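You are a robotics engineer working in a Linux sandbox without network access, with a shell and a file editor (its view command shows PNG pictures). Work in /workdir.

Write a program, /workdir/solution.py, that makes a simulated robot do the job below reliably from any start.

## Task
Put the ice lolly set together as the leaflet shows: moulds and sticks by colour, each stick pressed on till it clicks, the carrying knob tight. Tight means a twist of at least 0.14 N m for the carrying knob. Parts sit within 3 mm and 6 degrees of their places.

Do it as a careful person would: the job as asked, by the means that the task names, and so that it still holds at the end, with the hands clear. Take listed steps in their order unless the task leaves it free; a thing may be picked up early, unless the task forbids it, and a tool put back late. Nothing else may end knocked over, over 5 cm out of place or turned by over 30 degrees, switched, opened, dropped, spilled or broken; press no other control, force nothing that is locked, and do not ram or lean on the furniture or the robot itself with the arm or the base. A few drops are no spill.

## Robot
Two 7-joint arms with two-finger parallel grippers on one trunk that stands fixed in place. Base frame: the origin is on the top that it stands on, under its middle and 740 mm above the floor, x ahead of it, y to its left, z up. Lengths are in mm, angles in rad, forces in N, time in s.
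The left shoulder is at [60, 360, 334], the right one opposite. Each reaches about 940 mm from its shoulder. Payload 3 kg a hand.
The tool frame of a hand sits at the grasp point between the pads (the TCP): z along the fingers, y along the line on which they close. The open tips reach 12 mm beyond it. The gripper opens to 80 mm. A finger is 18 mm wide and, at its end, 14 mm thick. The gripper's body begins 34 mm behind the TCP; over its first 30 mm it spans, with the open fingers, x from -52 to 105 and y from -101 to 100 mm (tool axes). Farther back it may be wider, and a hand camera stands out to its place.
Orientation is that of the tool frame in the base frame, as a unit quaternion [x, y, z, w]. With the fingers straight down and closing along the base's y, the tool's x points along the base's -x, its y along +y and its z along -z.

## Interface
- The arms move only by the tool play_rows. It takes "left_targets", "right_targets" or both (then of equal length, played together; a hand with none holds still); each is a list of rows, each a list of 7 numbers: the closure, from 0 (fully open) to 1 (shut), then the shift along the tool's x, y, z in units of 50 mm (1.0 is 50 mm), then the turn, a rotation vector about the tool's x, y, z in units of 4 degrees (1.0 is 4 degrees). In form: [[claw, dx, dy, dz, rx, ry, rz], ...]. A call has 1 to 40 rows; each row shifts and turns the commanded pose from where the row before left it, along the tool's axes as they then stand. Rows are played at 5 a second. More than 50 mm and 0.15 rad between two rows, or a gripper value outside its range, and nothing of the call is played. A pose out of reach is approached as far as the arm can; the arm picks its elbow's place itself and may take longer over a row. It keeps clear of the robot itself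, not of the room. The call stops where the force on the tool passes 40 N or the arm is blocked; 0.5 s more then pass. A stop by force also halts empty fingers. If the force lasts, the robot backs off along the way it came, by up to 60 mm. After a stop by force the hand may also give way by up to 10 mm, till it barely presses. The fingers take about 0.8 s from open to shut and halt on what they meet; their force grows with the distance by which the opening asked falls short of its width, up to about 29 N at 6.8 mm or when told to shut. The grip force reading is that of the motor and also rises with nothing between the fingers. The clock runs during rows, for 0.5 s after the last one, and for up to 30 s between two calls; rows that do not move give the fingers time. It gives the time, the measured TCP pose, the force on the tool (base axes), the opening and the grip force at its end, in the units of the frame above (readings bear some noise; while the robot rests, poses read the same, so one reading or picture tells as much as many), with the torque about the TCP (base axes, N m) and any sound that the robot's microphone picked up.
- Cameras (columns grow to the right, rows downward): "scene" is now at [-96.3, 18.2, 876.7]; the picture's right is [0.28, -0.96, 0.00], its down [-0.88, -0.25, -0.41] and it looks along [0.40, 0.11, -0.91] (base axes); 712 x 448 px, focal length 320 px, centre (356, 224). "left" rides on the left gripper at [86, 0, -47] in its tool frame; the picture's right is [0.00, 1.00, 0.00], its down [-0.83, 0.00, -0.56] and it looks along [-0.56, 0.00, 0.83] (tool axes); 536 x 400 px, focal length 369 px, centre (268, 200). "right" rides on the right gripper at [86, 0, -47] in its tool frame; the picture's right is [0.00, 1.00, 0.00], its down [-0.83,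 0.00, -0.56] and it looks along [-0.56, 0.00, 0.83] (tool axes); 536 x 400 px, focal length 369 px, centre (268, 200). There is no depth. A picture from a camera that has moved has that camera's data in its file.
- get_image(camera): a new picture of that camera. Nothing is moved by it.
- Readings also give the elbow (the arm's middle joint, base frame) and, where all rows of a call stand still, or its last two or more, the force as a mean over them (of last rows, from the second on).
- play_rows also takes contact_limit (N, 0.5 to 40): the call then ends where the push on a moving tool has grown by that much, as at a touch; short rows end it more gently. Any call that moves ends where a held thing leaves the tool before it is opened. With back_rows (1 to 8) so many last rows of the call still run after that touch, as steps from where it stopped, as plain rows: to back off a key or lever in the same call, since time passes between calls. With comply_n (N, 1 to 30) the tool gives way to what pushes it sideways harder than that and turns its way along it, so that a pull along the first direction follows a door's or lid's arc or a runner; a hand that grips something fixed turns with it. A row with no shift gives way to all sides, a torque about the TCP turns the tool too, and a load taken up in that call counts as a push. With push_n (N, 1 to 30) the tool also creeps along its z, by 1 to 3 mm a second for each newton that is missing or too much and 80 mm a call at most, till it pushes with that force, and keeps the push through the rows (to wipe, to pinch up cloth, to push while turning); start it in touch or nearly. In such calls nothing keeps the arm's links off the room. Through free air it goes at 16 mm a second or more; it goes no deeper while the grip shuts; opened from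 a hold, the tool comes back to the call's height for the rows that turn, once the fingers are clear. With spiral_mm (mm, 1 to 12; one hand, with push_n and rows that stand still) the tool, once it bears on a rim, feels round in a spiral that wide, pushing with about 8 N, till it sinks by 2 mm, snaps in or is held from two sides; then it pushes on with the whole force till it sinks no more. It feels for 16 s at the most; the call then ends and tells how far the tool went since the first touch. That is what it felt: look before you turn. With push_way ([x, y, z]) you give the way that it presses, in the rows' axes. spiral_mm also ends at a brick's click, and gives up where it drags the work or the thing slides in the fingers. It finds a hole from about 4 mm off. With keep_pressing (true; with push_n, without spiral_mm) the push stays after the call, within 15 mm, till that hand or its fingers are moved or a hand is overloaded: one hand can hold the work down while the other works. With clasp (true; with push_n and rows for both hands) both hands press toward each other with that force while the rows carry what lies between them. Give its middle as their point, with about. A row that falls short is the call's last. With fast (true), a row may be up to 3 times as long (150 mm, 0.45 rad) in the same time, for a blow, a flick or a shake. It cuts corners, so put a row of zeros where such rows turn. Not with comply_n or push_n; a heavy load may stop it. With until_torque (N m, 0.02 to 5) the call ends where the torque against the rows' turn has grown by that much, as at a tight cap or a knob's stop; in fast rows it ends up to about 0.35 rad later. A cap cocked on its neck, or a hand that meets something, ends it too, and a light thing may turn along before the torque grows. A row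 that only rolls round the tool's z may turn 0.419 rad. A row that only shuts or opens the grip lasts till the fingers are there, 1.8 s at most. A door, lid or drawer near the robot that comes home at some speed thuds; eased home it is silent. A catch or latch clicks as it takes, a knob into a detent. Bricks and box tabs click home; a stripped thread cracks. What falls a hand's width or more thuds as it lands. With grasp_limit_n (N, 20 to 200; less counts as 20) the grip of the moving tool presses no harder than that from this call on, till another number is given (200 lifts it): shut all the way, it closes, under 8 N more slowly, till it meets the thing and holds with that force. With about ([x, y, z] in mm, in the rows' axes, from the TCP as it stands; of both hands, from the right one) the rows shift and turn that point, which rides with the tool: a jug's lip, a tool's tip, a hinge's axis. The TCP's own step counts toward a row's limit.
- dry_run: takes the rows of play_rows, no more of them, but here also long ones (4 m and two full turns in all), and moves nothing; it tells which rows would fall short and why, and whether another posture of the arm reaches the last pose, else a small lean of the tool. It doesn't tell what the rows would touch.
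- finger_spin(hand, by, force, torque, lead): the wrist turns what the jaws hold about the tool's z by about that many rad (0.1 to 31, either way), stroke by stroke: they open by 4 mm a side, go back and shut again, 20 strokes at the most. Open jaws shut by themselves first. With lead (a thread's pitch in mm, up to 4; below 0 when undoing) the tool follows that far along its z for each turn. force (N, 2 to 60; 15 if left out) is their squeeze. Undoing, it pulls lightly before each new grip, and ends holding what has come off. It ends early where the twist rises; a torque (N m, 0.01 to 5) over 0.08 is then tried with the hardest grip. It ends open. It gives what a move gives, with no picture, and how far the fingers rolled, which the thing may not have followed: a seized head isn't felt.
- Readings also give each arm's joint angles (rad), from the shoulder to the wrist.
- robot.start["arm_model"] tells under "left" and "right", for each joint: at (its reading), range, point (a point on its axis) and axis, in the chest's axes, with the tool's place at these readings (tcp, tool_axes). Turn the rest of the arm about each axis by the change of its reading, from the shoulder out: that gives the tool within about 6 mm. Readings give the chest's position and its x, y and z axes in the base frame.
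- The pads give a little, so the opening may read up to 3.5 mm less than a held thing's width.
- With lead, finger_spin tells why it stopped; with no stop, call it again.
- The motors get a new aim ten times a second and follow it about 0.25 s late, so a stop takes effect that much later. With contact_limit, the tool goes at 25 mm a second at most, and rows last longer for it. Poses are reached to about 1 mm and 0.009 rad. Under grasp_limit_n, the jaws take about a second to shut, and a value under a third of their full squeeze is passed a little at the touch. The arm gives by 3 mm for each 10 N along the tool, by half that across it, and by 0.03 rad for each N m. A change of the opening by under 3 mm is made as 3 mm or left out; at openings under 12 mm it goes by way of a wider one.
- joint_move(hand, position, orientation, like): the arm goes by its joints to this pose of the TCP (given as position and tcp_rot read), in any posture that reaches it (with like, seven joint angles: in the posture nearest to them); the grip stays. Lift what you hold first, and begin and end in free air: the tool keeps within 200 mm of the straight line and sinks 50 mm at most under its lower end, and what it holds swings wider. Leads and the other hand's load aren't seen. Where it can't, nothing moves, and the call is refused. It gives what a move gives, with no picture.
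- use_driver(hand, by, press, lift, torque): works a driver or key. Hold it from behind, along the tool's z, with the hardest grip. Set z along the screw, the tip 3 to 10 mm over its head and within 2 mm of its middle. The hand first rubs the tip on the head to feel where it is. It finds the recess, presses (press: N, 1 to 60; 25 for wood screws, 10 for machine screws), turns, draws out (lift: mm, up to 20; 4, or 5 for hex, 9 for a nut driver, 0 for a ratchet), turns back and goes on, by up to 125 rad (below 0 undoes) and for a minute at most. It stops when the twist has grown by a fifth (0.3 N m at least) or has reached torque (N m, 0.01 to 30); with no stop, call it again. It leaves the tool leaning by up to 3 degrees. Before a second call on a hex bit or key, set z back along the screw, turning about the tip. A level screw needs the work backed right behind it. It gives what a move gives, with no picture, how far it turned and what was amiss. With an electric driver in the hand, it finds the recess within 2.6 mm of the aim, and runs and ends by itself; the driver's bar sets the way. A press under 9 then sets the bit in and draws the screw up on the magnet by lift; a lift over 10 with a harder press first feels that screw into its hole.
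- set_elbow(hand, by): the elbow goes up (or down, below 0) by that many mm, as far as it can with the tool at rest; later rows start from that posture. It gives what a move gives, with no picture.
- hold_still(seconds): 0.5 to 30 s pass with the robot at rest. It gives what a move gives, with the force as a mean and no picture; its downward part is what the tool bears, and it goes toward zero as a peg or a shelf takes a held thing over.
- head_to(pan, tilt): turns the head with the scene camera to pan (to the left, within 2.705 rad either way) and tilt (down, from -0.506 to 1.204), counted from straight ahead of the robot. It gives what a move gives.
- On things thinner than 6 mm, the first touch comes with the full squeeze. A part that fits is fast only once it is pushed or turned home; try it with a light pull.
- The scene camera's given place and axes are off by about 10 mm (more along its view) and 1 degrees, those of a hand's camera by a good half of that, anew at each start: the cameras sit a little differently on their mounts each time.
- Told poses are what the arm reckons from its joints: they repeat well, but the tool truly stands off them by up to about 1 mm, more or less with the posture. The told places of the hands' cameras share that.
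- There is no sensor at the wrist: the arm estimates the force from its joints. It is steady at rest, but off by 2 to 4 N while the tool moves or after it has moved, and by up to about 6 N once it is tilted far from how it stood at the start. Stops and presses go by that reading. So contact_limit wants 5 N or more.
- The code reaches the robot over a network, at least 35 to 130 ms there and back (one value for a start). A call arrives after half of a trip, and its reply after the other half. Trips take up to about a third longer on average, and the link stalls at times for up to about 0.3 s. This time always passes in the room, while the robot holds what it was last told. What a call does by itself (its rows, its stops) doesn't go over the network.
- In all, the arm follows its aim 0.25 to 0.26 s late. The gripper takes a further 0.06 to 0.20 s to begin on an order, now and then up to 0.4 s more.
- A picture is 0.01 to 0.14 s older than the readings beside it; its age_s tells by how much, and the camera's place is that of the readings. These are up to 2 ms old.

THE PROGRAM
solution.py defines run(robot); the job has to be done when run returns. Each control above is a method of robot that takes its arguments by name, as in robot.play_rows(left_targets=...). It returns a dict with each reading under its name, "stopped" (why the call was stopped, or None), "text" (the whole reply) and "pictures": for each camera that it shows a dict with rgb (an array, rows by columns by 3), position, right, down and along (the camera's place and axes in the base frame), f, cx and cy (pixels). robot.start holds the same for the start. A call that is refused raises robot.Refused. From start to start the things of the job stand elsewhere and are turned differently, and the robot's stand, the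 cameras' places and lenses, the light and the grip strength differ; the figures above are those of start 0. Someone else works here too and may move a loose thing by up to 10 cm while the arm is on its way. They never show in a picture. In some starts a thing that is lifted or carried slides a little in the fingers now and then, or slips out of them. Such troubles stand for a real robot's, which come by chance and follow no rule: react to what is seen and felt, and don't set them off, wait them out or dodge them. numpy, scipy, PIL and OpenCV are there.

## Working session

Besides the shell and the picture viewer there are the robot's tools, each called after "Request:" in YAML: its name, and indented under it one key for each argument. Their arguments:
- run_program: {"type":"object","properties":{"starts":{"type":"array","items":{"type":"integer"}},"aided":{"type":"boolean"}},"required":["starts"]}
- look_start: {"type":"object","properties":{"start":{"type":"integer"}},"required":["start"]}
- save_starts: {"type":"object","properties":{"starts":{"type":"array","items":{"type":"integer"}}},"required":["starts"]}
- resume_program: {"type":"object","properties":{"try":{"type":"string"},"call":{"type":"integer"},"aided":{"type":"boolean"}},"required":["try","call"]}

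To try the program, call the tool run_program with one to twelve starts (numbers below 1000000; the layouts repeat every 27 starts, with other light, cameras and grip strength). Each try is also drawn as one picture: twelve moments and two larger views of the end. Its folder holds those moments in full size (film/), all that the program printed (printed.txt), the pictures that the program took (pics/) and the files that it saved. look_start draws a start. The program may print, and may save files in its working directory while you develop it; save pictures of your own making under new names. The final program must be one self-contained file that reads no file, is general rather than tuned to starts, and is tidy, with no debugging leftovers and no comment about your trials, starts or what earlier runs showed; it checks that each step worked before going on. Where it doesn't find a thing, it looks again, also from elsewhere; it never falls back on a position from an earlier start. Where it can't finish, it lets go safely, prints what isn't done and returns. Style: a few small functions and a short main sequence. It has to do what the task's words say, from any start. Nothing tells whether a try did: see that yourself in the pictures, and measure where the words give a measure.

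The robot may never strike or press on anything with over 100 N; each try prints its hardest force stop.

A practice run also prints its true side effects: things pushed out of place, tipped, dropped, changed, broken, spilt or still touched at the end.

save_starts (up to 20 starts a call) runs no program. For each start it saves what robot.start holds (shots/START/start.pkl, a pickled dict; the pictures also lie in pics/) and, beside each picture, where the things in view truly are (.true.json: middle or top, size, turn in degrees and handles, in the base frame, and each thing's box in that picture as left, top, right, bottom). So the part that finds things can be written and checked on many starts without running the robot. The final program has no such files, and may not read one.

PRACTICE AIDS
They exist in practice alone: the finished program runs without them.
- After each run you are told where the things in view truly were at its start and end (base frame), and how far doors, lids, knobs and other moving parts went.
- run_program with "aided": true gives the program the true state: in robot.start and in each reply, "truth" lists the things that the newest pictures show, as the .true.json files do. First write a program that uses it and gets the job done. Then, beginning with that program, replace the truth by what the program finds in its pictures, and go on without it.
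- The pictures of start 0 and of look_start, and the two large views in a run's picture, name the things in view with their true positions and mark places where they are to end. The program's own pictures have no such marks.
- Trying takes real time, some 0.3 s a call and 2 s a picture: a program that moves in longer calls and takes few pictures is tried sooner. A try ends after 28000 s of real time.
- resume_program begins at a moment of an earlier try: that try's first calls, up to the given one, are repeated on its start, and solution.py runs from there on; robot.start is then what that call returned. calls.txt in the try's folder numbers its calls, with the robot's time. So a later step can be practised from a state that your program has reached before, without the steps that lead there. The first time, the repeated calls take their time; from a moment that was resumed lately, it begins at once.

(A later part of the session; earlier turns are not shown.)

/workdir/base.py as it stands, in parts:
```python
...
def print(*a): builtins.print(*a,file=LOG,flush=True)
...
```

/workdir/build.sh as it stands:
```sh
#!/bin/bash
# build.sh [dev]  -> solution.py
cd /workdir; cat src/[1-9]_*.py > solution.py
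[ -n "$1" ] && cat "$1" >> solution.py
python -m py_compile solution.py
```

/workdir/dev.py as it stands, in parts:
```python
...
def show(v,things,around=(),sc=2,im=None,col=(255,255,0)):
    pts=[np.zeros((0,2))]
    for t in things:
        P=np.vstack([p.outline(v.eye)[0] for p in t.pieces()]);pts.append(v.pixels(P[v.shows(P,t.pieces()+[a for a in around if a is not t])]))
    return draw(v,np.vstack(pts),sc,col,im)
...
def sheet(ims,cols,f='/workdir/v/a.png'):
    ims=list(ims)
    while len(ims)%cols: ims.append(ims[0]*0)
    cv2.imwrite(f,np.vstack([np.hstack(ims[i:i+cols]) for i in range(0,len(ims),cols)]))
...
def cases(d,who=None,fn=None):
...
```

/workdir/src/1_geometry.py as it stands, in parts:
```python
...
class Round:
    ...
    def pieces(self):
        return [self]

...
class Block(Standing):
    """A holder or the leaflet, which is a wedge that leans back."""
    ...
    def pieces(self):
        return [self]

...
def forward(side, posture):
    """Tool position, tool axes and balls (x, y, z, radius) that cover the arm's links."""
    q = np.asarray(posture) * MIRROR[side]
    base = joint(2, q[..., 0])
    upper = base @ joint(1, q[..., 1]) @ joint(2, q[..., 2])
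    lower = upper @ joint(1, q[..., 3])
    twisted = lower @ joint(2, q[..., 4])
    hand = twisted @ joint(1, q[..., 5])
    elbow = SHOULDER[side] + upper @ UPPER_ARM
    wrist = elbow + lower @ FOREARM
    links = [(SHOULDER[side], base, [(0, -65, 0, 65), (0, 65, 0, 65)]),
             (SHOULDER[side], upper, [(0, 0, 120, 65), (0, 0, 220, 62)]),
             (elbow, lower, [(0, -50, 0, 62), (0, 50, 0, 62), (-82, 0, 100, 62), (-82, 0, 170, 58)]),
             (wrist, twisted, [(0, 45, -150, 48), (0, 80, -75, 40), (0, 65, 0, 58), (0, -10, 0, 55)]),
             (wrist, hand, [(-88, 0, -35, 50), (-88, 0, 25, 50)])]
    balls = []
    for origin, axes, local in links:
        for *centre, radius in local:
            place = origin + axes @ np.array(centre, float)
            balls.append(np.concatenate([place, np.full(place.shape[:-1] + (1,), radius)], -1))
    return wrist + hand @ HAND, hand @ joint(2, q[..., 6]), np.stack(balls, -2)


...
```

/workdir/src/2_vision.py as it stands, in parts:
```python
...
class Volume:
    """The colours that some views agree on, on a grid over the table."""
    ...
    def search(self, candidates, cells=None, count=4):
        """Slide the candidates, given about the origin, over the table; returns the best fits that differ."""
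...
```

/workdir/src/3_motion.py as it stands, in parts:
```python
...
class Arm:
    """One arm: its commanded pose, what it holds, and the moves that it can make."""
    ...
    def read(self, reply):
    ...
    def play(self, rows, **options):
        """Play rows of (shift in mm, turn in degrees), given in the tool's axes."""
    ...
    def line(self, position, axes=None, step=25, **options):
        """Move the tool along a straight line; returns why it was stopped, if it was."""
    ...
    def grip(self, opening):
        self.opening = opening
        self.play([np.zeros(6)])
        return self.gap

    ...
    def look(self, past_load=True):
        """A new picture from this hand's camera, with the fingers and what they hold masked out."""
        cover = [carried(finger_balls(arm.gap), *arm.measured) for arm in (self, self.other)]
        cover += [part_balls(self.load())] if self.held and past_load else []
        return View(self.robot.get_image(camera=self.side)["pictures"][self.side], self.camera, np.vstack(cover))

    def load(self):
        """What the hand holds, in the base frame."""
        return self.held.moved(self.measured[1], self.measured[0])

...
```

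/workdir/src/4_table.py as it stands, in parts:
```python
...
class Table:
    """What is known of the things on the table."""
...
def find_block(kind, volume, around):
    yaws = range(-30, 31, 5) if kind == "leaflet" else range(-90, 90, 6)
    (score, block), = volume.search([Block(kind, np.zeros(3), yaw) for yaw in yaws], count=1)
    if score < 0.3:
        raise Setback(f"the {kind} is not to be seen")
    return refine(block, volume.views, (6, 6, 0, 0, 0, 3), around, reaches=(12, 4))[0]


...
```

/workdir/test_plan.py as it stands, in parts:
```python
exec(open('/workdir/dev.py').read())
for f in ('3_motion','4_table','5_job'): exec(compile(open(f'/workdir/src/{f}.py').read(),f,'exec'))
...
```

```bash
cd /workdir; cp solution.py /tmp/sol_018.py; cat runs/018_start1/printed.txt | tail -5 | cut -c1-300; grep -n -A22 "('mould', 'yellow')" runs/018_start1/log.txt | cut -c1-200 | head -44; echo ...; grep -A70 "('knob', 'grey')" runs/018_start1/log.txt | cut -c1-260 | head -70
```

```text
setback: the yellow mould slipped out of the fingers
setback: the fingers did not get as far as the carrying knob
the set is put together
48:[ 99   204] advance ======== ('mould', 'yellow')
49-[ 99   204] choose_grasp -> right h66 pitch 0 d0 open 55 cost 1.8 z [ -0.   -0.2 -10. ] 
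50-[104   213] see_again -> yellow mould mid [326.1 379.9  41.8] tilt 0.0 | err [ 0.1 -0.1 -0.2] true tilt 0 score 0.57 
51-[107   218] close_on -> gap 36.4 at [326.5 379.5  70.5] 
52-[108   220]     play_rows right {} [325.3 379.6 149.8] gap 0.0 F [-1.5 -1.5  0.3] stopped in row 4 (right hand): the held thing left the tool; the commanded pose is now the measured one 
53-[108   220] !! start_part the yellow mould slipped out of the fingers
54-[127   247] take_stock -> missing [] stand [360.5  40.8   0. ] 193.9 | err [ 1.5 -0.2] -0.1 
55-      carrying knob [479.6 349.9  31.2] 80 (9s)
56:[127   247] advance ======== ('mould', 'yellow')
57-[127   247] choose_grasp -> right h66 pitch 0 d0 open 55 cost 1.5 z [  0.1  -0.2 -10. ] 
58-[130   260] see_again -> yellow mould mid [326.7 379.3  41.9] tilt 0.0 | err [ 0.7  0.3 -0.1] true tilt 0 score 0.56 
59-[133   264] close_on -> gap 35.9 at [326.9 379.5  70.4] 
60-[136   269] see_held -> held [ 0.   0.8 63.7] [  0.6  -0.3 -57.3] scores 0.45 0.52 yellow mould mid [300.1  26.1 189.7] tilt 0.8 | err [0.1 0.1 2.7] true tilt 0 
61-[136   269] see_stand -> [359.6  40.8   1.1] 194.0 | err [ 0.6 -0.2] 0.0 edges 0.67 
62-[138   271] see_held -> held [ 0.1  0.4 64. ] [  0.5  -0.4 -57.3] scores 0.58 0.59 yellow mould mid [298.6  25.3  87.9] tilt 0.4 | err [0.6 0.3 2.9] true tilt 1 
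63-[138   271] see_stand -> [359.8  40.5   0. ] 193.9 | err [ 0.8 -0.5] -0.1 edges 0.67 
64-[141   276]     play_rows right {'push_n': 8} [300.2  25.6  78.6] gap 35.9 F [-0.5 -0.8  7.6]  
65-[141   276] press -> True foot z 14.6 
66-[144   279] see_stand -> [359.5  40.8   1.1] 194.1 | err [ 0.5 -0.2] 0.1 edges 0.65 
67-[144   279] check_seat -> True score 0.66 yellow mould mid [299.6  26.2  50.4] tilt 0.7 | err [0.6 0.2 0.4] true tilt 0 
68-[144   279] advance ======== ('mould', 'white')
69-[144   279] choose_grasp -> right h66 pitch 0 d0 open 55 cost 1.3 z [  0.1   0.1 -10. ] 
70-[147   283] see_again -> white mould mid [327.5 309.2  42.3] tilt 0.0 | err [1.5 0.2 0.3] true tilt 0 score 0.46 
71-[150   288] close_on -> gap 37.2 at [327.7 309.4  70.8] 
72-[153   292] see_held -> held [-0.8  0.5 65.6] [  0.8  -0.3 -57.3] scores 0.28 0.29 white mould mid [377.3 100.6 187.7] tilt 0.6 | err [ 1.3 -0.4  1.7] true tilt 0 
73-[153   292] see_stand -> [359.7  40.9   1.6] 194.0 | err [ 0.7 -0.1] -0.0 edges 0.63 
74-[155   294] see_held -> held [-0.2  0.4 65.5] [  0.6  -0.3 -57.3] scores 0.28 0.28 white mould mid [376.8 100.9  88.4] tilt 0.3 | err [ 0.8 -0.1  1.4] true tilt 1 
75-[155   294] see_stand -> [359.8  40.9   0.8] 193.9 | err [ 0.8 -0.1] -0.1 edges 0.62 
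76-[158   299]     play_rows right {'push_n': 8} [377.6 100.6  78.7] gap 37.0 F [-2.  -2.8  8.4]  
77-[158   299] press -> True foot z 13.2 
78-[161   301] see_stand -> [360.   40.9   1.3] 194.0 | err [ 1.  -0.1] -0.0 edges 0.63 
...
[284   472] advance ======== ('knob', 'grey')
[288   479] see_again -> carrying knob mid [479.3 349.4  31.7] tilt 80.3 | err [1.3 0.4 0.7] true tilt 81 score 0.57 
[288   479] choose_grasp -> left h75 pitch -45 d0 open 56 cost 6.8 z [-6.9 -0.7 -7.2] 
[292   487] see_again -> carrying knob mid [480.3 349.9  31.8] tilt 80.5 | err [2.3 0.9 0.8] true tilt 81 score 0.62 
[293   488]     play_rows left {} [567.6 341.   99. ] gap 55.9 F [ 1.2 -0.1  2.4] stopped in row 2 (left hand): the arm was blocked (forearm on something outside); the commanded pose is now the measured one 
[294   490]     play_rows left {'contact_limit': 11} [559.9 338.8  90.9] gap 55.9 F [ 2.  -0.9  2.1] stopped in row 6 (left hand): the arm was blocked (forearm on something outside); the commanded pose is now the measured one 
[294   490] !! close_on the fingers did not get as far as the carrying knob
[311   515] take_stock -> missing [] stand [360.7  41.    0. ] 193.9 | err [ 1.7 -0. ] -0.1 
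      carrying knob [479.7 349.7  31.4] 80 (5s)
[311   515] advance ======== ('knob', 'grey')
[316   529] see_again -> carrying knob mid [479.  349.8  31.6] tilt 80.6 | err [1.  0.8 0.6] true tilt 81 score 0.61 
[316   529] choose_grasp -> left h75 pitch -45 d0 open 56 cost 6.8 z [-6.9 -0.6 -7.2] 
[319   534] see_again -> carrying knob mid [480.  349.9  31.7] tilt 80.6 | err [2.  0.9 0.7] true tilt 81 score 0.62 
[320   535]     play_rows left {} [560.  339.7  90.4] gap 55.9 F [ 1.8 -0.5  1.4] stopped in row 3 (left hand): the arm was blocked; the commanded pose is now the measured one 
[322   540] close_on -> gap 36.0 at [510.2 335.5  37.8] 
[326   547] see_held -> held [54.5 -1.3 53.2] [-41.1   0.5 -39.9] scores 0.62 0.63 carrying knob mid [361.6  41.  189.9] tilt 0.9 | err [ 2.6 -0.  -0.1] true tilt 1 
[326   547] see_stand -> [362.1  40.8   0.7] 193.7 | err [ 3.1 -0.2] -0.3 edges 0.64 
[328   549] see_held -> held [54.6 -1.1 53.1] [-41.4   0.5 -39.6] scores 0.66 0.66 carrying knob mid [362.4  40.3 119.7] tilt 0.4 | err [2.4 0.3 0.7] true tilt 1 
[328   549] see_stand -> [361.5  41.2   0.7] 194.0 | err [2.5 0.2] -0.0 edges 0.55 
[331   553]     play_rows left {'push_n': 8} [361.4  40.5 134.1] gap 36.0 F [-1.7  1.1  5.6]  
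[331   553] press -> True foot z 58.0 
[334   556] see_stand -> [362.2  41.1   0.6] 193.9 | err [3.2 0.1] -0.1 edges 0.59 
[334   556] check_seat -> False score 0.55 carrying knob mid [362.1  40.9  98.8] tilt 0.2 | err [ 3.1 -0.1 -0.2] true tilt 0 
[334   556] advance ======== ('knob', 'grey')
[334   556] choose_grasp -> left h75 pitch 0 d0 open 56 cost 1.4 z [  0.  -0. -10.] 
[337   560] see_again -> carrying knob mid [360.1  41.1  99.7] tilt 0.0 | err [1.1 0.1 0.7] true tilt 0 score 0.41 
[340   565] close_on -> gap 35.9 at [360.   40.3 133.9] 
[341   628]     finger_spin left {'by': 14, 'force': 15, 'torque': 0.25, 'lead': 1.25} [358.8  40.7 130.8] gap 55.4 F [0.2 0.1 0.9]  
[341   628]        {'t': 627.9, 'hardest press of base, trunk or arm so far': '34 N', 'stops so far': 3, 'fingers rolled': 13.998, 'strokes': 6}
[342   685]     finger_spin left {'by': 14, 'force': 15, 'torque': 0.25, 'lead': 1.25} [358.9  40.9 128.1] gap 55.4 F [1.3 0.3 0.3]  
[342   685]        {'t': 684.9, 'hardest press of base, trunk or arm so far': '34 N', 'stops so far': 3, 'fingers rolled': 13.998, 'strokes': 6}
[343   737]     finger_spin left {'by': 14, 'force': 15, 'torque': 0.25, 'lead': 1.25} [357.5  41.1 126. ] gap 55.6 F [0.4 0.4 0.9] the twist at the wrist rose to the torque asked for 
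[343   737]        {'t': 737.0, 'hardest press of base, trunk or arm so far': '34 N', 'stops so far': 3, 'fingers rolled': 9.355, 'strokes': 5}
[346   740] see_stand -> [359.2  41.8   1.5] 192.5 | err [2.2 0.8] -0.5 edges 0.59 
[346   740] check_seat -> True score 0.41 carrying knob mid [358.9  41.7  91.5] tilt 0.1 | err [1.9 0.7 0.5] true tilt 0 
[352   755] see_stand -> [359.1  41.4   0.4] 192.5 | err [2.1 0.4] -0.5 edges 0.58 
[352   755] check_seat -> True score 0.63 blue stick mid [401.3  -4.3  84. ] tilt 0.7 | err [1.3 0.7 1. ] true tilt 0 
[352   755] see_stand -> [359.1  41.4   0.5] 192.5 | err [2.1 0.4] -0.5 edges 0.58 
[352   755] check_seat -> True score 0.64 green stick mid [340.7 -17.8  83.7] tilt 0.1 | err [1.7 0.2 0.7] true tilt 0 
[352   755] see_stand -> [359.1  41.4   0.5] 192.5 | err [2.1 0.4] -0.5 edges 0.59 
[352   755] check_seat -> True score 0.62 purple stick mid [419.9  55.   83.6] tilt 0.2 | err [1.9 0.  0.6] true tilt 0 
[352   755] see_stand -> [359.2  41.4   0.5] 192.6 | err [2.2 0.4] -0.4 edges 0.59 
[352   755] check_seat -> True score 0.55 yellow stick mid [298.5  28.2  83.8] tilt 0.6 | err [1.5 0.2 0.8] true tilt 0 
[352   755] see_stand -> [359.1  41.4   0.5] 192.5 | err [2.1 0.4] -0.5 edges 0.59 
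[352   755] check_seat -> True score 0.55 white stick mid [377.8 100.9  83.6] tilt 1.1 | err [0.8 0.9 0.6] true tilt 0 
[352   755] see_stand -> [359.2  41.4   0.5] 192.5 | err [2.2 0.4] -0.5 edges 0.59 
[352   755] check_seat -> True score 0.61 red stick mid [317.1  87.2  83.8] tilt 0.3 | err [1.1 0.2 0.8] true tilt 0 
[352   755] see_stand -> [359.2  41.4   0.5] 192.5 | err [2.2 0.4] -0.5 edges 0.59 
[352   755] check_seat -> True score 0.57 carrying knob mid [358.9  41.3  91.5] tilt 0.3 | err [1.9 0.3 0.5] true tilt 0 
[353   768] end, cpu 103
```

View /workdir/runs/018_start1/film.png

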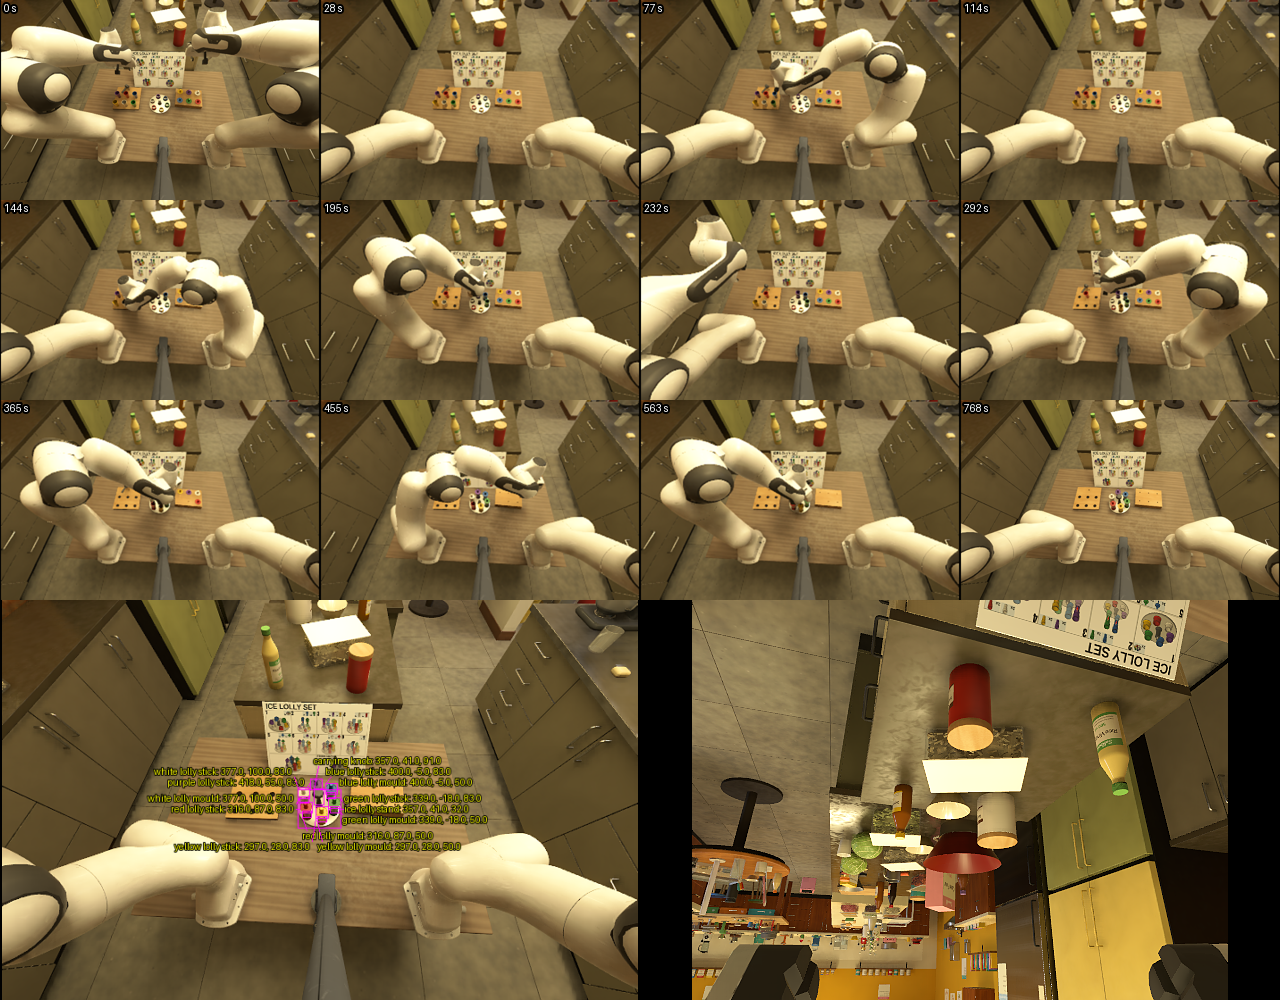

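```bash
cd /workdir; ls runs/018_start1/film | head -20; cat > /tmp/f.py <<'E'
exec(open('/workdir/dev.py').read())
j=json.load(open('runs/018_start1/pics/000_scene.json'));im=cv2.imread(sorted(glob.glob('runs/018_start1/film/*'))[-1]);print(im.shape,j)
S=pickle.load(open('shots/1/start.pkl','rb'));p=S['pictures']['scene']
def top(z,img):
    xs=np.arange(1300,-300,-3.);ys=np.arange(1300,-1300,-3.);P=np.stack(np.broadcast_arrays(xs[:,None],ys[None],z),-1)-p['position']
    u=p['cx']+p['f']*(P@p['right'])/(P@p['along']);v=p['cy']+p['f']*(P@p['down'])/(P@p['along'])
    o=cv2.remap(img,u.astype(np.float32),v.astype(np.float32),1)
    for x in range(-200,1300,200): cv2.line(o,(0,(1300-x)//3),(2000,(1300-x)//3),(255,255,0),1);cv2.putText(o,str(x),(0,(1300-x)//3-2),0,.4,(255,255,255))
    for y in range(-1200,1300,200): cv2.line(o,((1300-y)//3,0),((1300-y)//3,2000),(255,255,0),1);cv2.putText(o,str(y),((1300-y)//3,10),0,.4,(255,255,255))
    return o
img=p['rgb'][:,:,::-1].copy()
sheet([top(0.,img),top(205.,img)],2)
E
python /tmp/f.py
```

```text
00_0s.png
01_28s.png
02_77s.png
03_114s.png
04_144s.png
05_195s.png
06_232s.png
07_292s.png
08_365s.png
09_455s.png
10_563s.png
11_768s.png
(400, 640, 3) {'position': [-87.4, 4.4, 882.2], 'right': [0.0605, -0.9982, 0.0], 'down': [-0.8731, -0.0529, -0.4847], 'along': [0.4838, 0.0293, -0.8747], 'f': 271.8, 'cx': 356.0, 'cy': 224.0, 'age_s': 0.027}
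```

View /workdir/v/a.png

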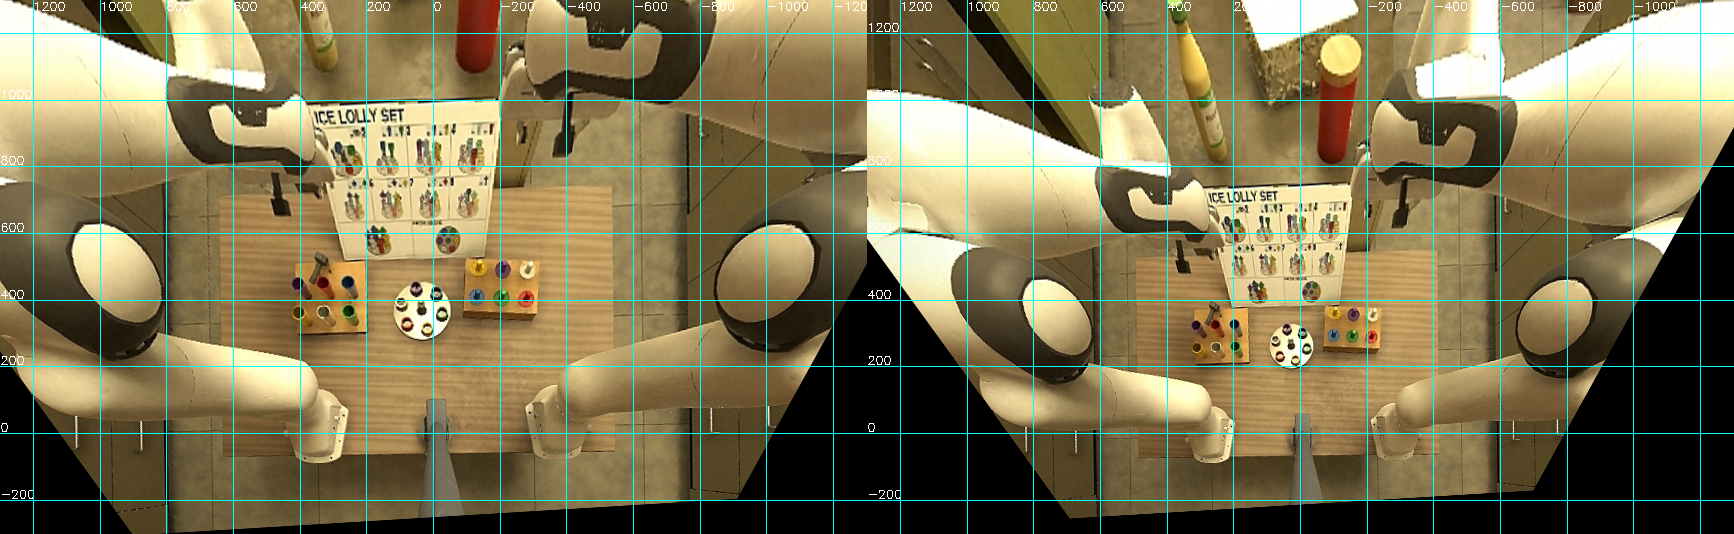

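```bash
cd /workdir; python - <<'E'
s=open('/tmp/f.py').read()
s=s.replace("img=p['rgb'][:,:,::-1].copy()","img=cv2.resize(im,(712,448)) if 0 else cv2.warpAffine(im,np.array([[448/400,0,356-320*448/400],[0,448/400,0]]),(712,448))").replace("np.arange(1300,-300,-3.)","np.arange(1300,-700,-3.)")
open('/tmp/f.py','w').write(s)
E
python /tmp/f.py >/dev/null
```

```text
(no output)
```

View /workdir/v/a.png

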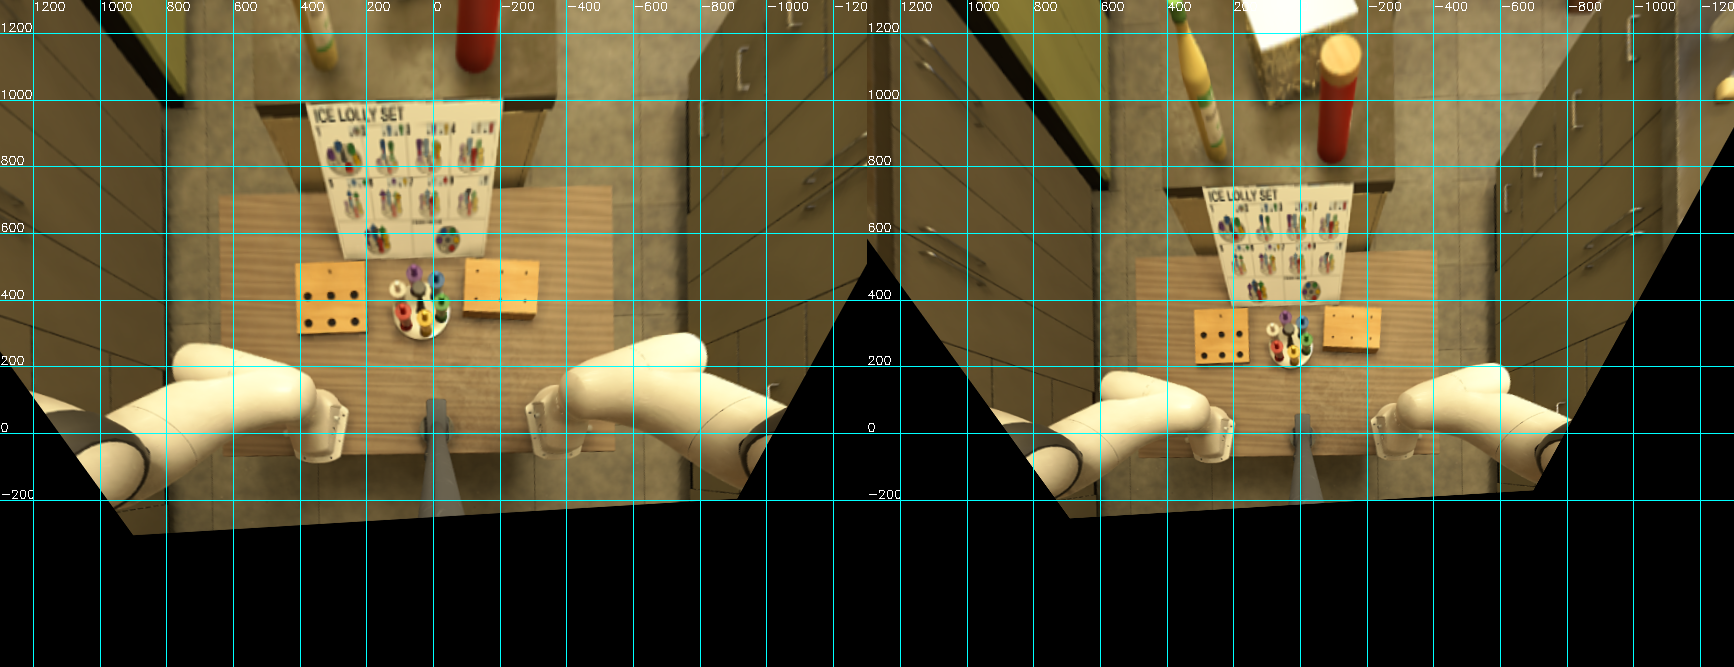

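```bash
cd /workdir
cat > /tmp/exp.py <<'E'

LOG=open('log.txt','w')
def log(*a): print(*a,file=LOG,flush=True)
np.set_printoptions(linewidth=200, precision=2, suppress=True)
def run(robot):
    table=Table();arms=L,R=Arm(robot,'left',table),Arm(robot,'right',table);L.other,R.other=R,L
    log(robot.start['text'][:1500])
    def st(tag):
        r=L.read(robot.hold_still(seconds=1));t=robot.get_image(camera='scene')['truth'];t=t['things'] if isinstance(t,dict) else t;t={x['name']:x for x in t}
        log(tag,'T',r['left_wrist_torque'],'F',L.force,'roll %.1f'%np.degrees(L.posture[6]),'z',L.measured[0][2],'gap',L.gap,[(t[n]['yaw'],t[n]['centre'][2]) for n in('ice lolly stand','carrying knob') if n in t],r.get('heard'));return t
    t=st('start');log(t.get('carrying knob'))
    L.grip(0);st('shut')
    for i in range(5):
        L.play([[0,0,0,0,0,1.5]]*2);st('turn 3')
    L.grip(56);st('open')
    L.grip(0);st('shut')
    L.play([[0,0,2,0,0,0]]*2);st('down 4')
    for i in range(3):
        L.play([[0,0,0,0,0,1.5]]*2);st('turn 3')
    L.grip(56);st('open')
    L.play([[0,0,-2,0,0,0]]*2);L.grip(0);L.play([[0,0,-5,0,0,0]]*3);st('lifted');L.play([[0,0,5,0,0,0]]*3);st('down');L.grip(56);st('open')
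    L.grip(0);st('shut')
    for i in range(5):
        L.play([[0,0,0,0,0,-1.5]]*2);st('turn -3')
    L.grip(56);st('open')
E
./build.sh /tmp/exp.py
```

```text
(no output)
```

Request:
resume_program:
  try: "runs/018_start1"
  call: 343
  aided: true

```text
start 1: the program ran to its end; ended at 804 s after 73 calls; force stops 0; side effects: none; picture: runs/019_start1/film.png
truly, at the start (base frame, mm): ice lolly stand middle [358.0, 39.0, 32.0], turned -165.0 degrees; red lolly mould middle [406.0, 310.0, 42.0], turned -89.0 degrees; yellow lolly mould middle [326.0, 380.0, 42.0], turned -89.0 degrees; green lolly mould middle [327.0, 240.0, 42.0], turned -89.0 degrees; blue lolly mould middle [407.0, 240.0, 42.0], turned -89.0 degrees; purple lolly mould middle [406.0, 380.0, 42.0], turned -89.0 degrees; white lolly mould middle [326.0, 310.0, 42.0], turned -89.0 degrees; red lolly stick middle [364.0, -259.0, 46.0], turned -94.0 degrees; yellow lolly stick middle [452.0, -124.0, 46.0], turned -94.0 degrees; green lolly stick middle [368.0, -189.0, 46.0], turned -94.0 degrees; blue lolly stick middle [373.0, -119.0, 46.0], turned -94.0 degrees; purple lolly stick middle [448.0, -194.0, 46.0], turned -94.0 degrees; white lolly stick middle [444.0, -264.0, 46.0], turned -94.0 degrees; carrying knob middle [476.0, 344.0, 31.0], turned 151.0 degrees; mould holder middle [401.0, 310.0, 15.0], turned -89.0 degrees; ice lolly set leaflet middle [615.0, 60.0, 133.0], turned -90.0 degrees
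truly, at the end (base frame, mm): ice lolly stand middle [357.0, 41.0, 32.0], turned -178.0 degrees; red lolly mould middle [324.0, 93.0, 50.0], turned -91.0 degrees; yellow lolly mould middle [296.0, 39.0, 50.0], turned 176.0 degrees; green lolly mould middle [329.0, -14.0, 50.0], turned 172.0 degrees; blue lolly mould middle [391.0, -12.0, 50.0], turned -101.0 degrees; yellow lolly stick middle [296.0, 39.0, 83.0], turned -85.0 degrees; green lolly stick middle [329.0, -14.0, 83.0], turned -116.0 degrees; carrying knob middle [357.0, 41.0, 91.0], turned -10.0 degrees; ice lolly set leaflet middle [617.0, 60.0, 133.0], turned -90.0 degrees; stick holder middle [408.0, -191.0, 22.0], turned -94.0 degrees; mould holder middle [401.0, 310.0, 15.0], turned -89.0 degrees
```

```bash
cd /workdir; grep -v '^left_\|^right_\|^chest\|^head' runs/019_start1/log.txt | cut -c1-260
```

```text
t: 737.0
hardest press of base, trunk or arm so far: 34 N
stops so far: 3
fingers rolled: 9.355
strokes: 5
stopped: the twist at the wrist rose to the torque asked for
start T [-0.09, -0.09, -0.16] F [0.4 0.3 0.8] roll -119.2 z 126.3 gap 55.6 [(-167.0, 32.0), (-11.0, 91.0)] None
{'name': 'carrying knob', 'centre': [357.0, 41.0, 91.0], 'size': [38.0, 38.0, 82.0], 'yaw': -11.0, 'tilt': 0, 'foot_top_z': [50.0, 132.0]}
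shut T [-0.1, -0.09, -0.15] F [0.4 0.7 1. ] roll -119.1 z 126.3 gap 36.0 [(-167.0, 32.0), (-11.0, 91.0)] None
turn 3 T [0.12, 0.02, 0.01] F [ 0.3 -0.3  0.7] roll -121.4 z 126.3 gap 36.0 [(-168.0, 32.0), (-14.0, 91.0)] None
turn 3 T [-0.07, 0.03, 0.31] F [0.4 1.3 1. ] roll -123.8 z 126.3 gap 36.0 [(-169.0, 32.0), (-16.0, 91.0)] None
turn 3 T [-0.17, -0.09, 0.14] F [0.1 1.3 1.3] roll -126.6 z 126.2 gap 36.0 [(-172.0, 32.0), (-19.0, 91.0)] None
turn 3 T [-0.13, 0.05, 0.29] F [0.8 0.3 1. ] roll -129.9 z 126.2 gap 35.9 [(-175.0, 32.0), (-22.0, 91.0)] None
turn 3 T [-0.19, 0.03, 0.2] F [ 0.2 -1.1  1. ] roll -132.8 z 126.0 gap 35.9 [(-178.0, 32.0), (-25.0, 91.0)] None
open T [-0.23, -0.03, -0.22] F [0.4 0.6 0.8] roll -133.3 z 126.0 gap 55.9 [(-178.0, 32.0), (-25.0, 91.0)] None
shut T [-0.23, -0.03, -0.23] F [0.5 0.7 1.2] roll -133.3 z 126.0 gap 35.9 [(-178.0, 32.0), (-25.0, 91.0)] None
down 4 T [-0.22, 0.04, -0.17] F [-3.6  5.2 14.9] roll -133.1 z 126.0 gap 35.9 [(-178.0, 32.0), (-25.0, 91.0)] None
turn 3 T [-0.35, -0.03, 0.29] F [-3.2  3.3 14.4] roll -135.2 z 125.9 gap 35.9 [(-178.0, 32.0), (-25.0, 91.0)] None
turn 3 T [-0.39, -0.06, 0.49] F [-0.9  2.5 13.6] roll -137.6 z 125.8 gap 36.0 [(-178.0, 32.0), (-25.0, 91.0)] None
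turn 3 T [-0.4, 0.11, 0.41] F [ 3.1 -1.   8.3] roll -140.6 z 125.6 gap 36.0 [(-178.0, 32.0), (-25.0, 91.0)] None
open T [-0.3, 0.06, -0.25] F [1.4 0.1 0.9] roll -140.6 z 125.6 gap 55.9 [(-178.0, 32.0), (-25.0, 91.0)] None
lifted T [-0.1, 0.05, -0.22] F [ 0.9  0.5 -8.8] roll -146.8 z 141.2 gap 36.0 [(-178.0, 47.0), (-25.0, 106.0)] None
down T [-0.16, -0.07, 0.02] F [-0.1 -0.1 -6. ] roll -142.2 z 126.4 gap 36.0 [(-178.0, 32.0), (-25.0, 91.0)] None
open T [-0.13, -0.06, -0.08] F [0.4 0.2 1.8] roll -142.1 z 126.1 gap 55.9 [(-178.0, 32.0), (-25.0, 91.0)] None
shut T [-0.12, -0.04, -0.08] F [0.5 0.  1.8] roll -142.1 z 126.1 gap 36.0 [(-178.0, 32.0), (-25.0, 91.0)] None
turn -3 T [-0.11, -0.14, -0.28] F [0.  0.3 1.4] roll -139.6 z 126.1 gap 36.0 [(-178.0, 32.0), (-22.0, 91.0)] None
turn -3 T [-0.2, 0.11, -0.29] F [0.5 0.6 1.7] roll -137.0 z 126.1 gap 36.0 [(-178.0, 32.0), (-19.0, 91.0)] None
turn -3 T [-0.42, 0.12, -0.28] F [-0.2  1.9  2.7] roll -134.1 z 126.1 gap 36.0 [(-178.0, 32.0), (-16.0, 91.0)] None
turn -3 T [-0.13, 0.0, -0.35] F [-0.5  0.3  1.1] roll -131.4 z 126.1 gap 36.0 [(-178.0, 32.0), (-13.0, 91.0)] None
turn -3 T [-0.52, 0.02, -0.25] F [-0.1  2.2  2.1] roll -128.2 z 126.1 gap 36.0 [(-178.0, 32.0), (-10.0, 91.0)] None
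open T [-0.36, -0.02, -0.11] F [0.3 0.9 0.9] roll -128.2 z 126.1 gap 55.9 [(-178.0, 32.0), (-10.0, 91.0)] None
```

```bash
cd /workdir; grep -A32 "('stick', 'blue')" runs/018_start3/log.txt | grep -v see_stand | cut -c1-220; grep -h "play_rows\|joint_move\|REFUSED" runs/018_start*/log.txt | cut -c1-170 | sed -n '7,14p;26,40p'
```

```text
[ 30    47] take_stock -> missing [('stick', 'blue'), ('stick', 'green'), ('stick', 'purple'), ('stick', 'yellow'), ('stick', 'white'), ('stick', 'red')] stand [251.9  34.8   0. ] 180.5 | err [-0.1 -0.2] -0.5  (42s)
[ 45    99] take_stock -> missing [] stand [251.9  34.8   0. ] 180.5 | err [-0.1 -0.2] -0.5  (16s)
[ 45    99] advance ======== ('mould', 'blue')
[ 45    99] choose_grasp -> right h66 pitch 0 d0 open 55 cost 1.4 z [ -0.1   0.1 -10. ] 
[ 49   121] see_again -> blue mould mid [342.  222.8  41.4] tilt 1.9 | err [-1.  -0.2 -0.6] true tilt 0 score 0.55 
[ 52   126] close_on -> gap 36.1 at [342.7 223.5  70. ] 
[ 55   130] see_held -> held [-2.4  0.3 65.4] [  1.7  -0.1 -57.3] scores 0.48 0.49 blue mould mid [283.4 -17.6 188.3] tilt 1.8 | err [0.4 0.4 0.3] true tilt 2 
[ 57   133] see_held -> held [-1.5  0.2 65.2] [  1.5  -0.  -57.3] scores 0.38 0.39 blue mould mid [282.8 -19.1  86.3] tilt 0.2 | err [-0.2 -0.1  1.3] true tilt 0 
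[ 60   138]     play_rows right {'push_n': 8} [283.1 -18.1  78.2] gap 36.1 F [-0.4 -0.8  9.8]  
[ 60   138] press -> True foot z 13.0 
[ 63   141] check_seat -> True score 0.58 blue mould mid [283.  -19.   50.1] tilt 1.0 | err [-0.  -1.   0.1] true tilt 0 
[ 63   141] advance ======== ('mould', 'green')
[ 63   141] choose_grasp -> right h66 pitch 0 d0 open 55 cost 2.0 z [ -0.  -0. -10.] 
[ 66   144] see_again -> green mould mid [262.  230.   41.9] tilt 0.0 | err [-1.   0.  -0.1] true tilt 0 score 0.55 
[ 69   149] close_on -> gap 36.1 at [262.1 230.5  70.8] 
[ 72   153] see_held -> held [ 0.4  0.3 65.7] [ -0.4   0.2 -57.3] scores 0.44 0.50 green mould mid [220.7 -19.9 187.9] tilt 0.7 | err [-1.3  0.1  0.9] true tilt 0 
[ 74   155] see_held -> held [ 1.1  0.6 65.4] [ -0.1   0.3 -57.3] scores 0.49 0.53 green mould mid [222.  -19.6  86.8] tilt 0.5 | err [-0.  -0.6  1.8] true tilt 0 
[ 77   160]     play_rows right {'push_n': 8} [220.5 -18.   78.7] gap 36.1 F [-0.5 -2.6  7.6]  
[ 77   160] press -> True foot z 13.3 
[ 80   163] check_seat -> True score 0.58 green mould mid [220.8 -19.3  50.4] tilt 0.6 | err [-0.2 -0.3  0.4] true tilt 0 
[ 80   163] advance ======== ('mould', 'purple')
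[ 80   163] choose_grasp -> right h66 pitch 0 d0 open 55 cost 1.6 z [  0.1   0.3 -10. ] 
[ 83   168] see_again -> purple mould mid [353.3 361.   40.9] tilt 0.0 | err [-0.7 -2.  -1.1] true tilt 0 score 0.52 
[ 86   172] close_on -> gap 37.6 at [353.3 360.5  69.5] 
[ 89   177] see_held -> held [ 3.2 -0.2 61.4] [  0.4   0.  -57.3] scores 0.37 0.49 purple mould mid [315.3  37.7 191.9] tilt 0.2 | err [1.3 0.7 4.9] true tilt 0 
[ 91   180] see_held -> held [ 3.4 -0.  61.5] [  0.5  -0.1 -57.3] scores 0.47 0.47 purple mould mid [313.5  35.6  87.1] tilt 0.2 | err [0.5 0.6 4.1] true tilt 0 
--
[149   268] advance ======== ('stick', 'blue')
[149   268] choose_grasp -> left h64 pitch 0 d0 open 33 cost 1.6 z [ -0.    0.1 -10. ] 
[153   274] see_again -> blue stick mid [ 300.8 -120.6   48.1] tilt 0.0 | err [-0.2  0.4  2.1] true tilt 0 score 0.58 
[156   278] close_on -> gap 15.2 at [ 301.2 -120.5   73.9] 
[159   282] see_held -> held [-1.4  0.3 63.7] [  0.7  -0.4 -57.3] scores 0.51 0.52 blue stick mid [283.8 -19.7 187.2] tilt 0.9 | err [ 0.8 -1.7  1.2] true tilt 0 
[161   283] see_held -> held [-1.1 -0.  64. ] [  0.2  -0.3 -57.3] scores 0.55 0.56 blue stick mid [283.8 -19.  139.4] tilt 0.2 | err [ 0.8 -1.   1.4] true tilt 1 
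[164   289]     play_rows left {'push_n': 8} [283.8 -18.2 110.9] gap 15.2 F [-1.4  0.   6.9]  snap
[164   289] press -> True foot z 46.9 
[167   292] check_seat -> True score 0.58 blue stick mid [283.3 -18.4  85. ] tilt 0.6 | err [ 0.3 -0.4  2. ] true tilt 0 
[167   292] advance ======== ('stick', 'green')
[167   292] choose_grasp -> left h64 pitch 0 d0 open 33 cost 1.7 z [ -0.1   0.1 -10. ] 
[170   295] see_again -> green stick mid [ 283.6 -188.8   47.2] tilt 0.0 | err [-0.4  0.2  1.2] true tilt 0 score 0.54 
[173   299] close_on -> gap 15.2 at [ 283.8 -188.6   73.8] 
[176   303] see_held -> held [-0.6 -0.9 64.3] [ -0.2   0.2 -57.3] scores 0.55 0.55 green stick mid [221.2 -19.7 188.3] tilt 0.5 | err [ 0.2 -1.7  1.3] true tilt 1 
[178   304] see_held -> held [ 0.1 -0.6 64.3] [ -0.4   0.2 -57.3] scores 0.53 0.53 green stick mid [221.8 -18.7 139.8] tilt 0.1 | err [-0.2 -0.7  0.8] true tilt 0 
[181   310]     play_rows left {'push_n': 8} [222.5 -19.7 110.6] gap 15.2 F [-2.3  1.1  8.3]  snap
[181   310] press -> True foot z 46.3 
[184   313] check_seat -> True score 0.63 green stick mid [221.6 -19.1  85.2] tilt 0.1 | err [-0.4 -0.1  2.2] true tilt 0 
[184   313] advance ======== ('stick', 'purple')
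[184   313] choose_grasp -> left h64 pitch 0 d0 open 33 cost 1.5 z [ -0.2   0.  -10. ] 
[187   317] see_again -> purple stick mid [ 361.1 -208.8   47.6] tilt 0.0 | err [ 0.1 -0.8  1.6] true tilt 0 score 0.60 
[190   322] close_on -> gap 15.2 at [ 361.3 -208.6   74.1] 
[193   326] see_held -> held [-1.5 -1.2 64.2] [  0.9   0.3 -57.3] scores 0.51 0.52 purple stick mid [314.4  34.6 187.4] tilt 0.9 | err [ 0.4 -1.4  1.4] true tilt 0 
[195   327] see_held -> held [-1.  -1.2 64.4] [  0.6   0.3 -57.3] scores 0.50 0.49 purple stick mid [314.2  35.3 140.3] tilt 0.2 | err [ 0.2 -0.7  1.3] true tilt 1 
[198   333]     play_rows left {'push_n': 8} [315.6  35.7 111.1] gap 14.8 F [-1.1 -0.1  6.7]  snap
[141   276]     play_rows right {'push_n': 8} [300.2  25.6  78.6] gap 35.9 F [-0.5 -0.8  7.6]  
[158   299]     play_rows right {'push_n': 8} [377.6 100.6  78.7] gap 37.0 F [-2.  -2.8  8.4]  
[175   321]     play_rows right {'push_n': 8} [317.1  86.8  78.6] gap 37.4 F [-0.5 -1.7  7.7]  
[193   346]     play_rows left {'push_n': 8} [403.4  -2.8 112.1] gap 14.7 F [-0.1  0.   7.9]  
[194   348]     play_rows left {'push_n': 14} [403.3  -3.5 111.1] gap 14.7 F [-1.6  1.6 14.5]  snap
[211   371]     play_rows left {'push_n': 8} [343.6 -17.5 110.9] gap 14.8 F [-0.9  0.   6.3]  snap
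[228   394]     play_rows left {'push_n': 8} [421.3  55.6 111.6] gap 14.8 F [-1.5 -0.1  6.5]  snap
[245   416]     play_rows left {'push_n': 8} [300.   26.8 112.8] gap 14.8 F [ 0.5 -0.7  7.6]  
[ 94   185]     play_rows right {'push_n': 8} [311.   33.2  77.9] gap 37.6 F [-1.4 -1.9 10.1]  
[112   217]     play_rows right {'push_n': 8} [190.6  34.6  77.7] gap 36.5 F [-1.1 -2.8  7.5]  
[129   241]     play_rows right {'push_n': 8} [280.9  89.8  79.2] gap 37.6 F [-0.4 -2.4  8.5]  
[146   265]     play_rows right {'push_n': 8} [221.9  89.5  76.4] gap 37.6 F [-0.9 -2.6  7.3]  
[164   289]     play_rows left {'push_n': 8} [283.8 -18.2 110.9] gap 15.2 F [-1.4  0.   6.9]  snap
[181   310]     play_rows left {'push_n': 8} [222.5 -19.7 110.6] gap 15.2 F [-2.3  1.1  8.3]  snap
[198   333]     play_rows left {'push_n': 8} [315.6  35.7 111.1] gap 14.8 F [-1.1 -0.1  6.7]  snap
[215   355]     play_rows left {'push_n': 8} [191.5  34.5 111.4] gap 14.8 F [-0.2  2.2  8.2]  snap
[232   381]     play_rows left {'push_n': 8} [283.2  89.8 111.9] gap 15.2 F [-0.7  1.5  7.2]  snap
[249   407]     play_rows left {'push_n': 8} [221.   88.7 110.6] gap 15.2 F [-1.1  1.1  9.2]  snap
[268   435]     play_rows right {'push_n': 8} [250.6  35.1 130.2] gap 36.5 F [-9.8 -4.4  8.2]  
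```

```bash
cd /workdir; cat > /tmp/g.py <<'E'
exec(open('/workdir/dev.py').read())
for f in ('3_motion','4_table','5_job'): exec(compile(open(f'/workdir/src/{f}.py').read(),f,'exec'))
c=next(cases('018_start3',['take_stock'],'refine'));V=c['a'][1];print([v.file[-13:] for v in V])
vol=Volume(V,8);st=c['r'][0];B=[]
for k in ('mould holder','stick holder'):
    for sc,b in vol.search([Block(k,np.zeros(3),y) for y in range(-90,90,6)],count=3): print(k,round(sc,2),b.foot,b.yaw)
    B.append(find_block(k,vol,st.pieces()))
sheet([show(v,B,sc=1) for v in V],4)
E
python /tmp/g.py
```

```text
['/007_left.png', '/010_left.png', '/012_left.png', '/015_left.png', '/018_left.png', '/020_left.png', '025_right.png', '028_right.png', '030_right.png', '033_right.png', '035_right.png', '038_right.png']
mould holder 0.58 [344. 288.   0.] 0.0
mould holder 0.38 [376. 288.   0.] -90.0
mould holder 0.37 [336. 720.   0.] 0.0
stick holder 0.52 [280. 704.   0.] 0.0
stick holder 0.51 [ 320. -200.    0.] -12.0
stick holder 0.49 [328. 696.   0.] 6.0
```

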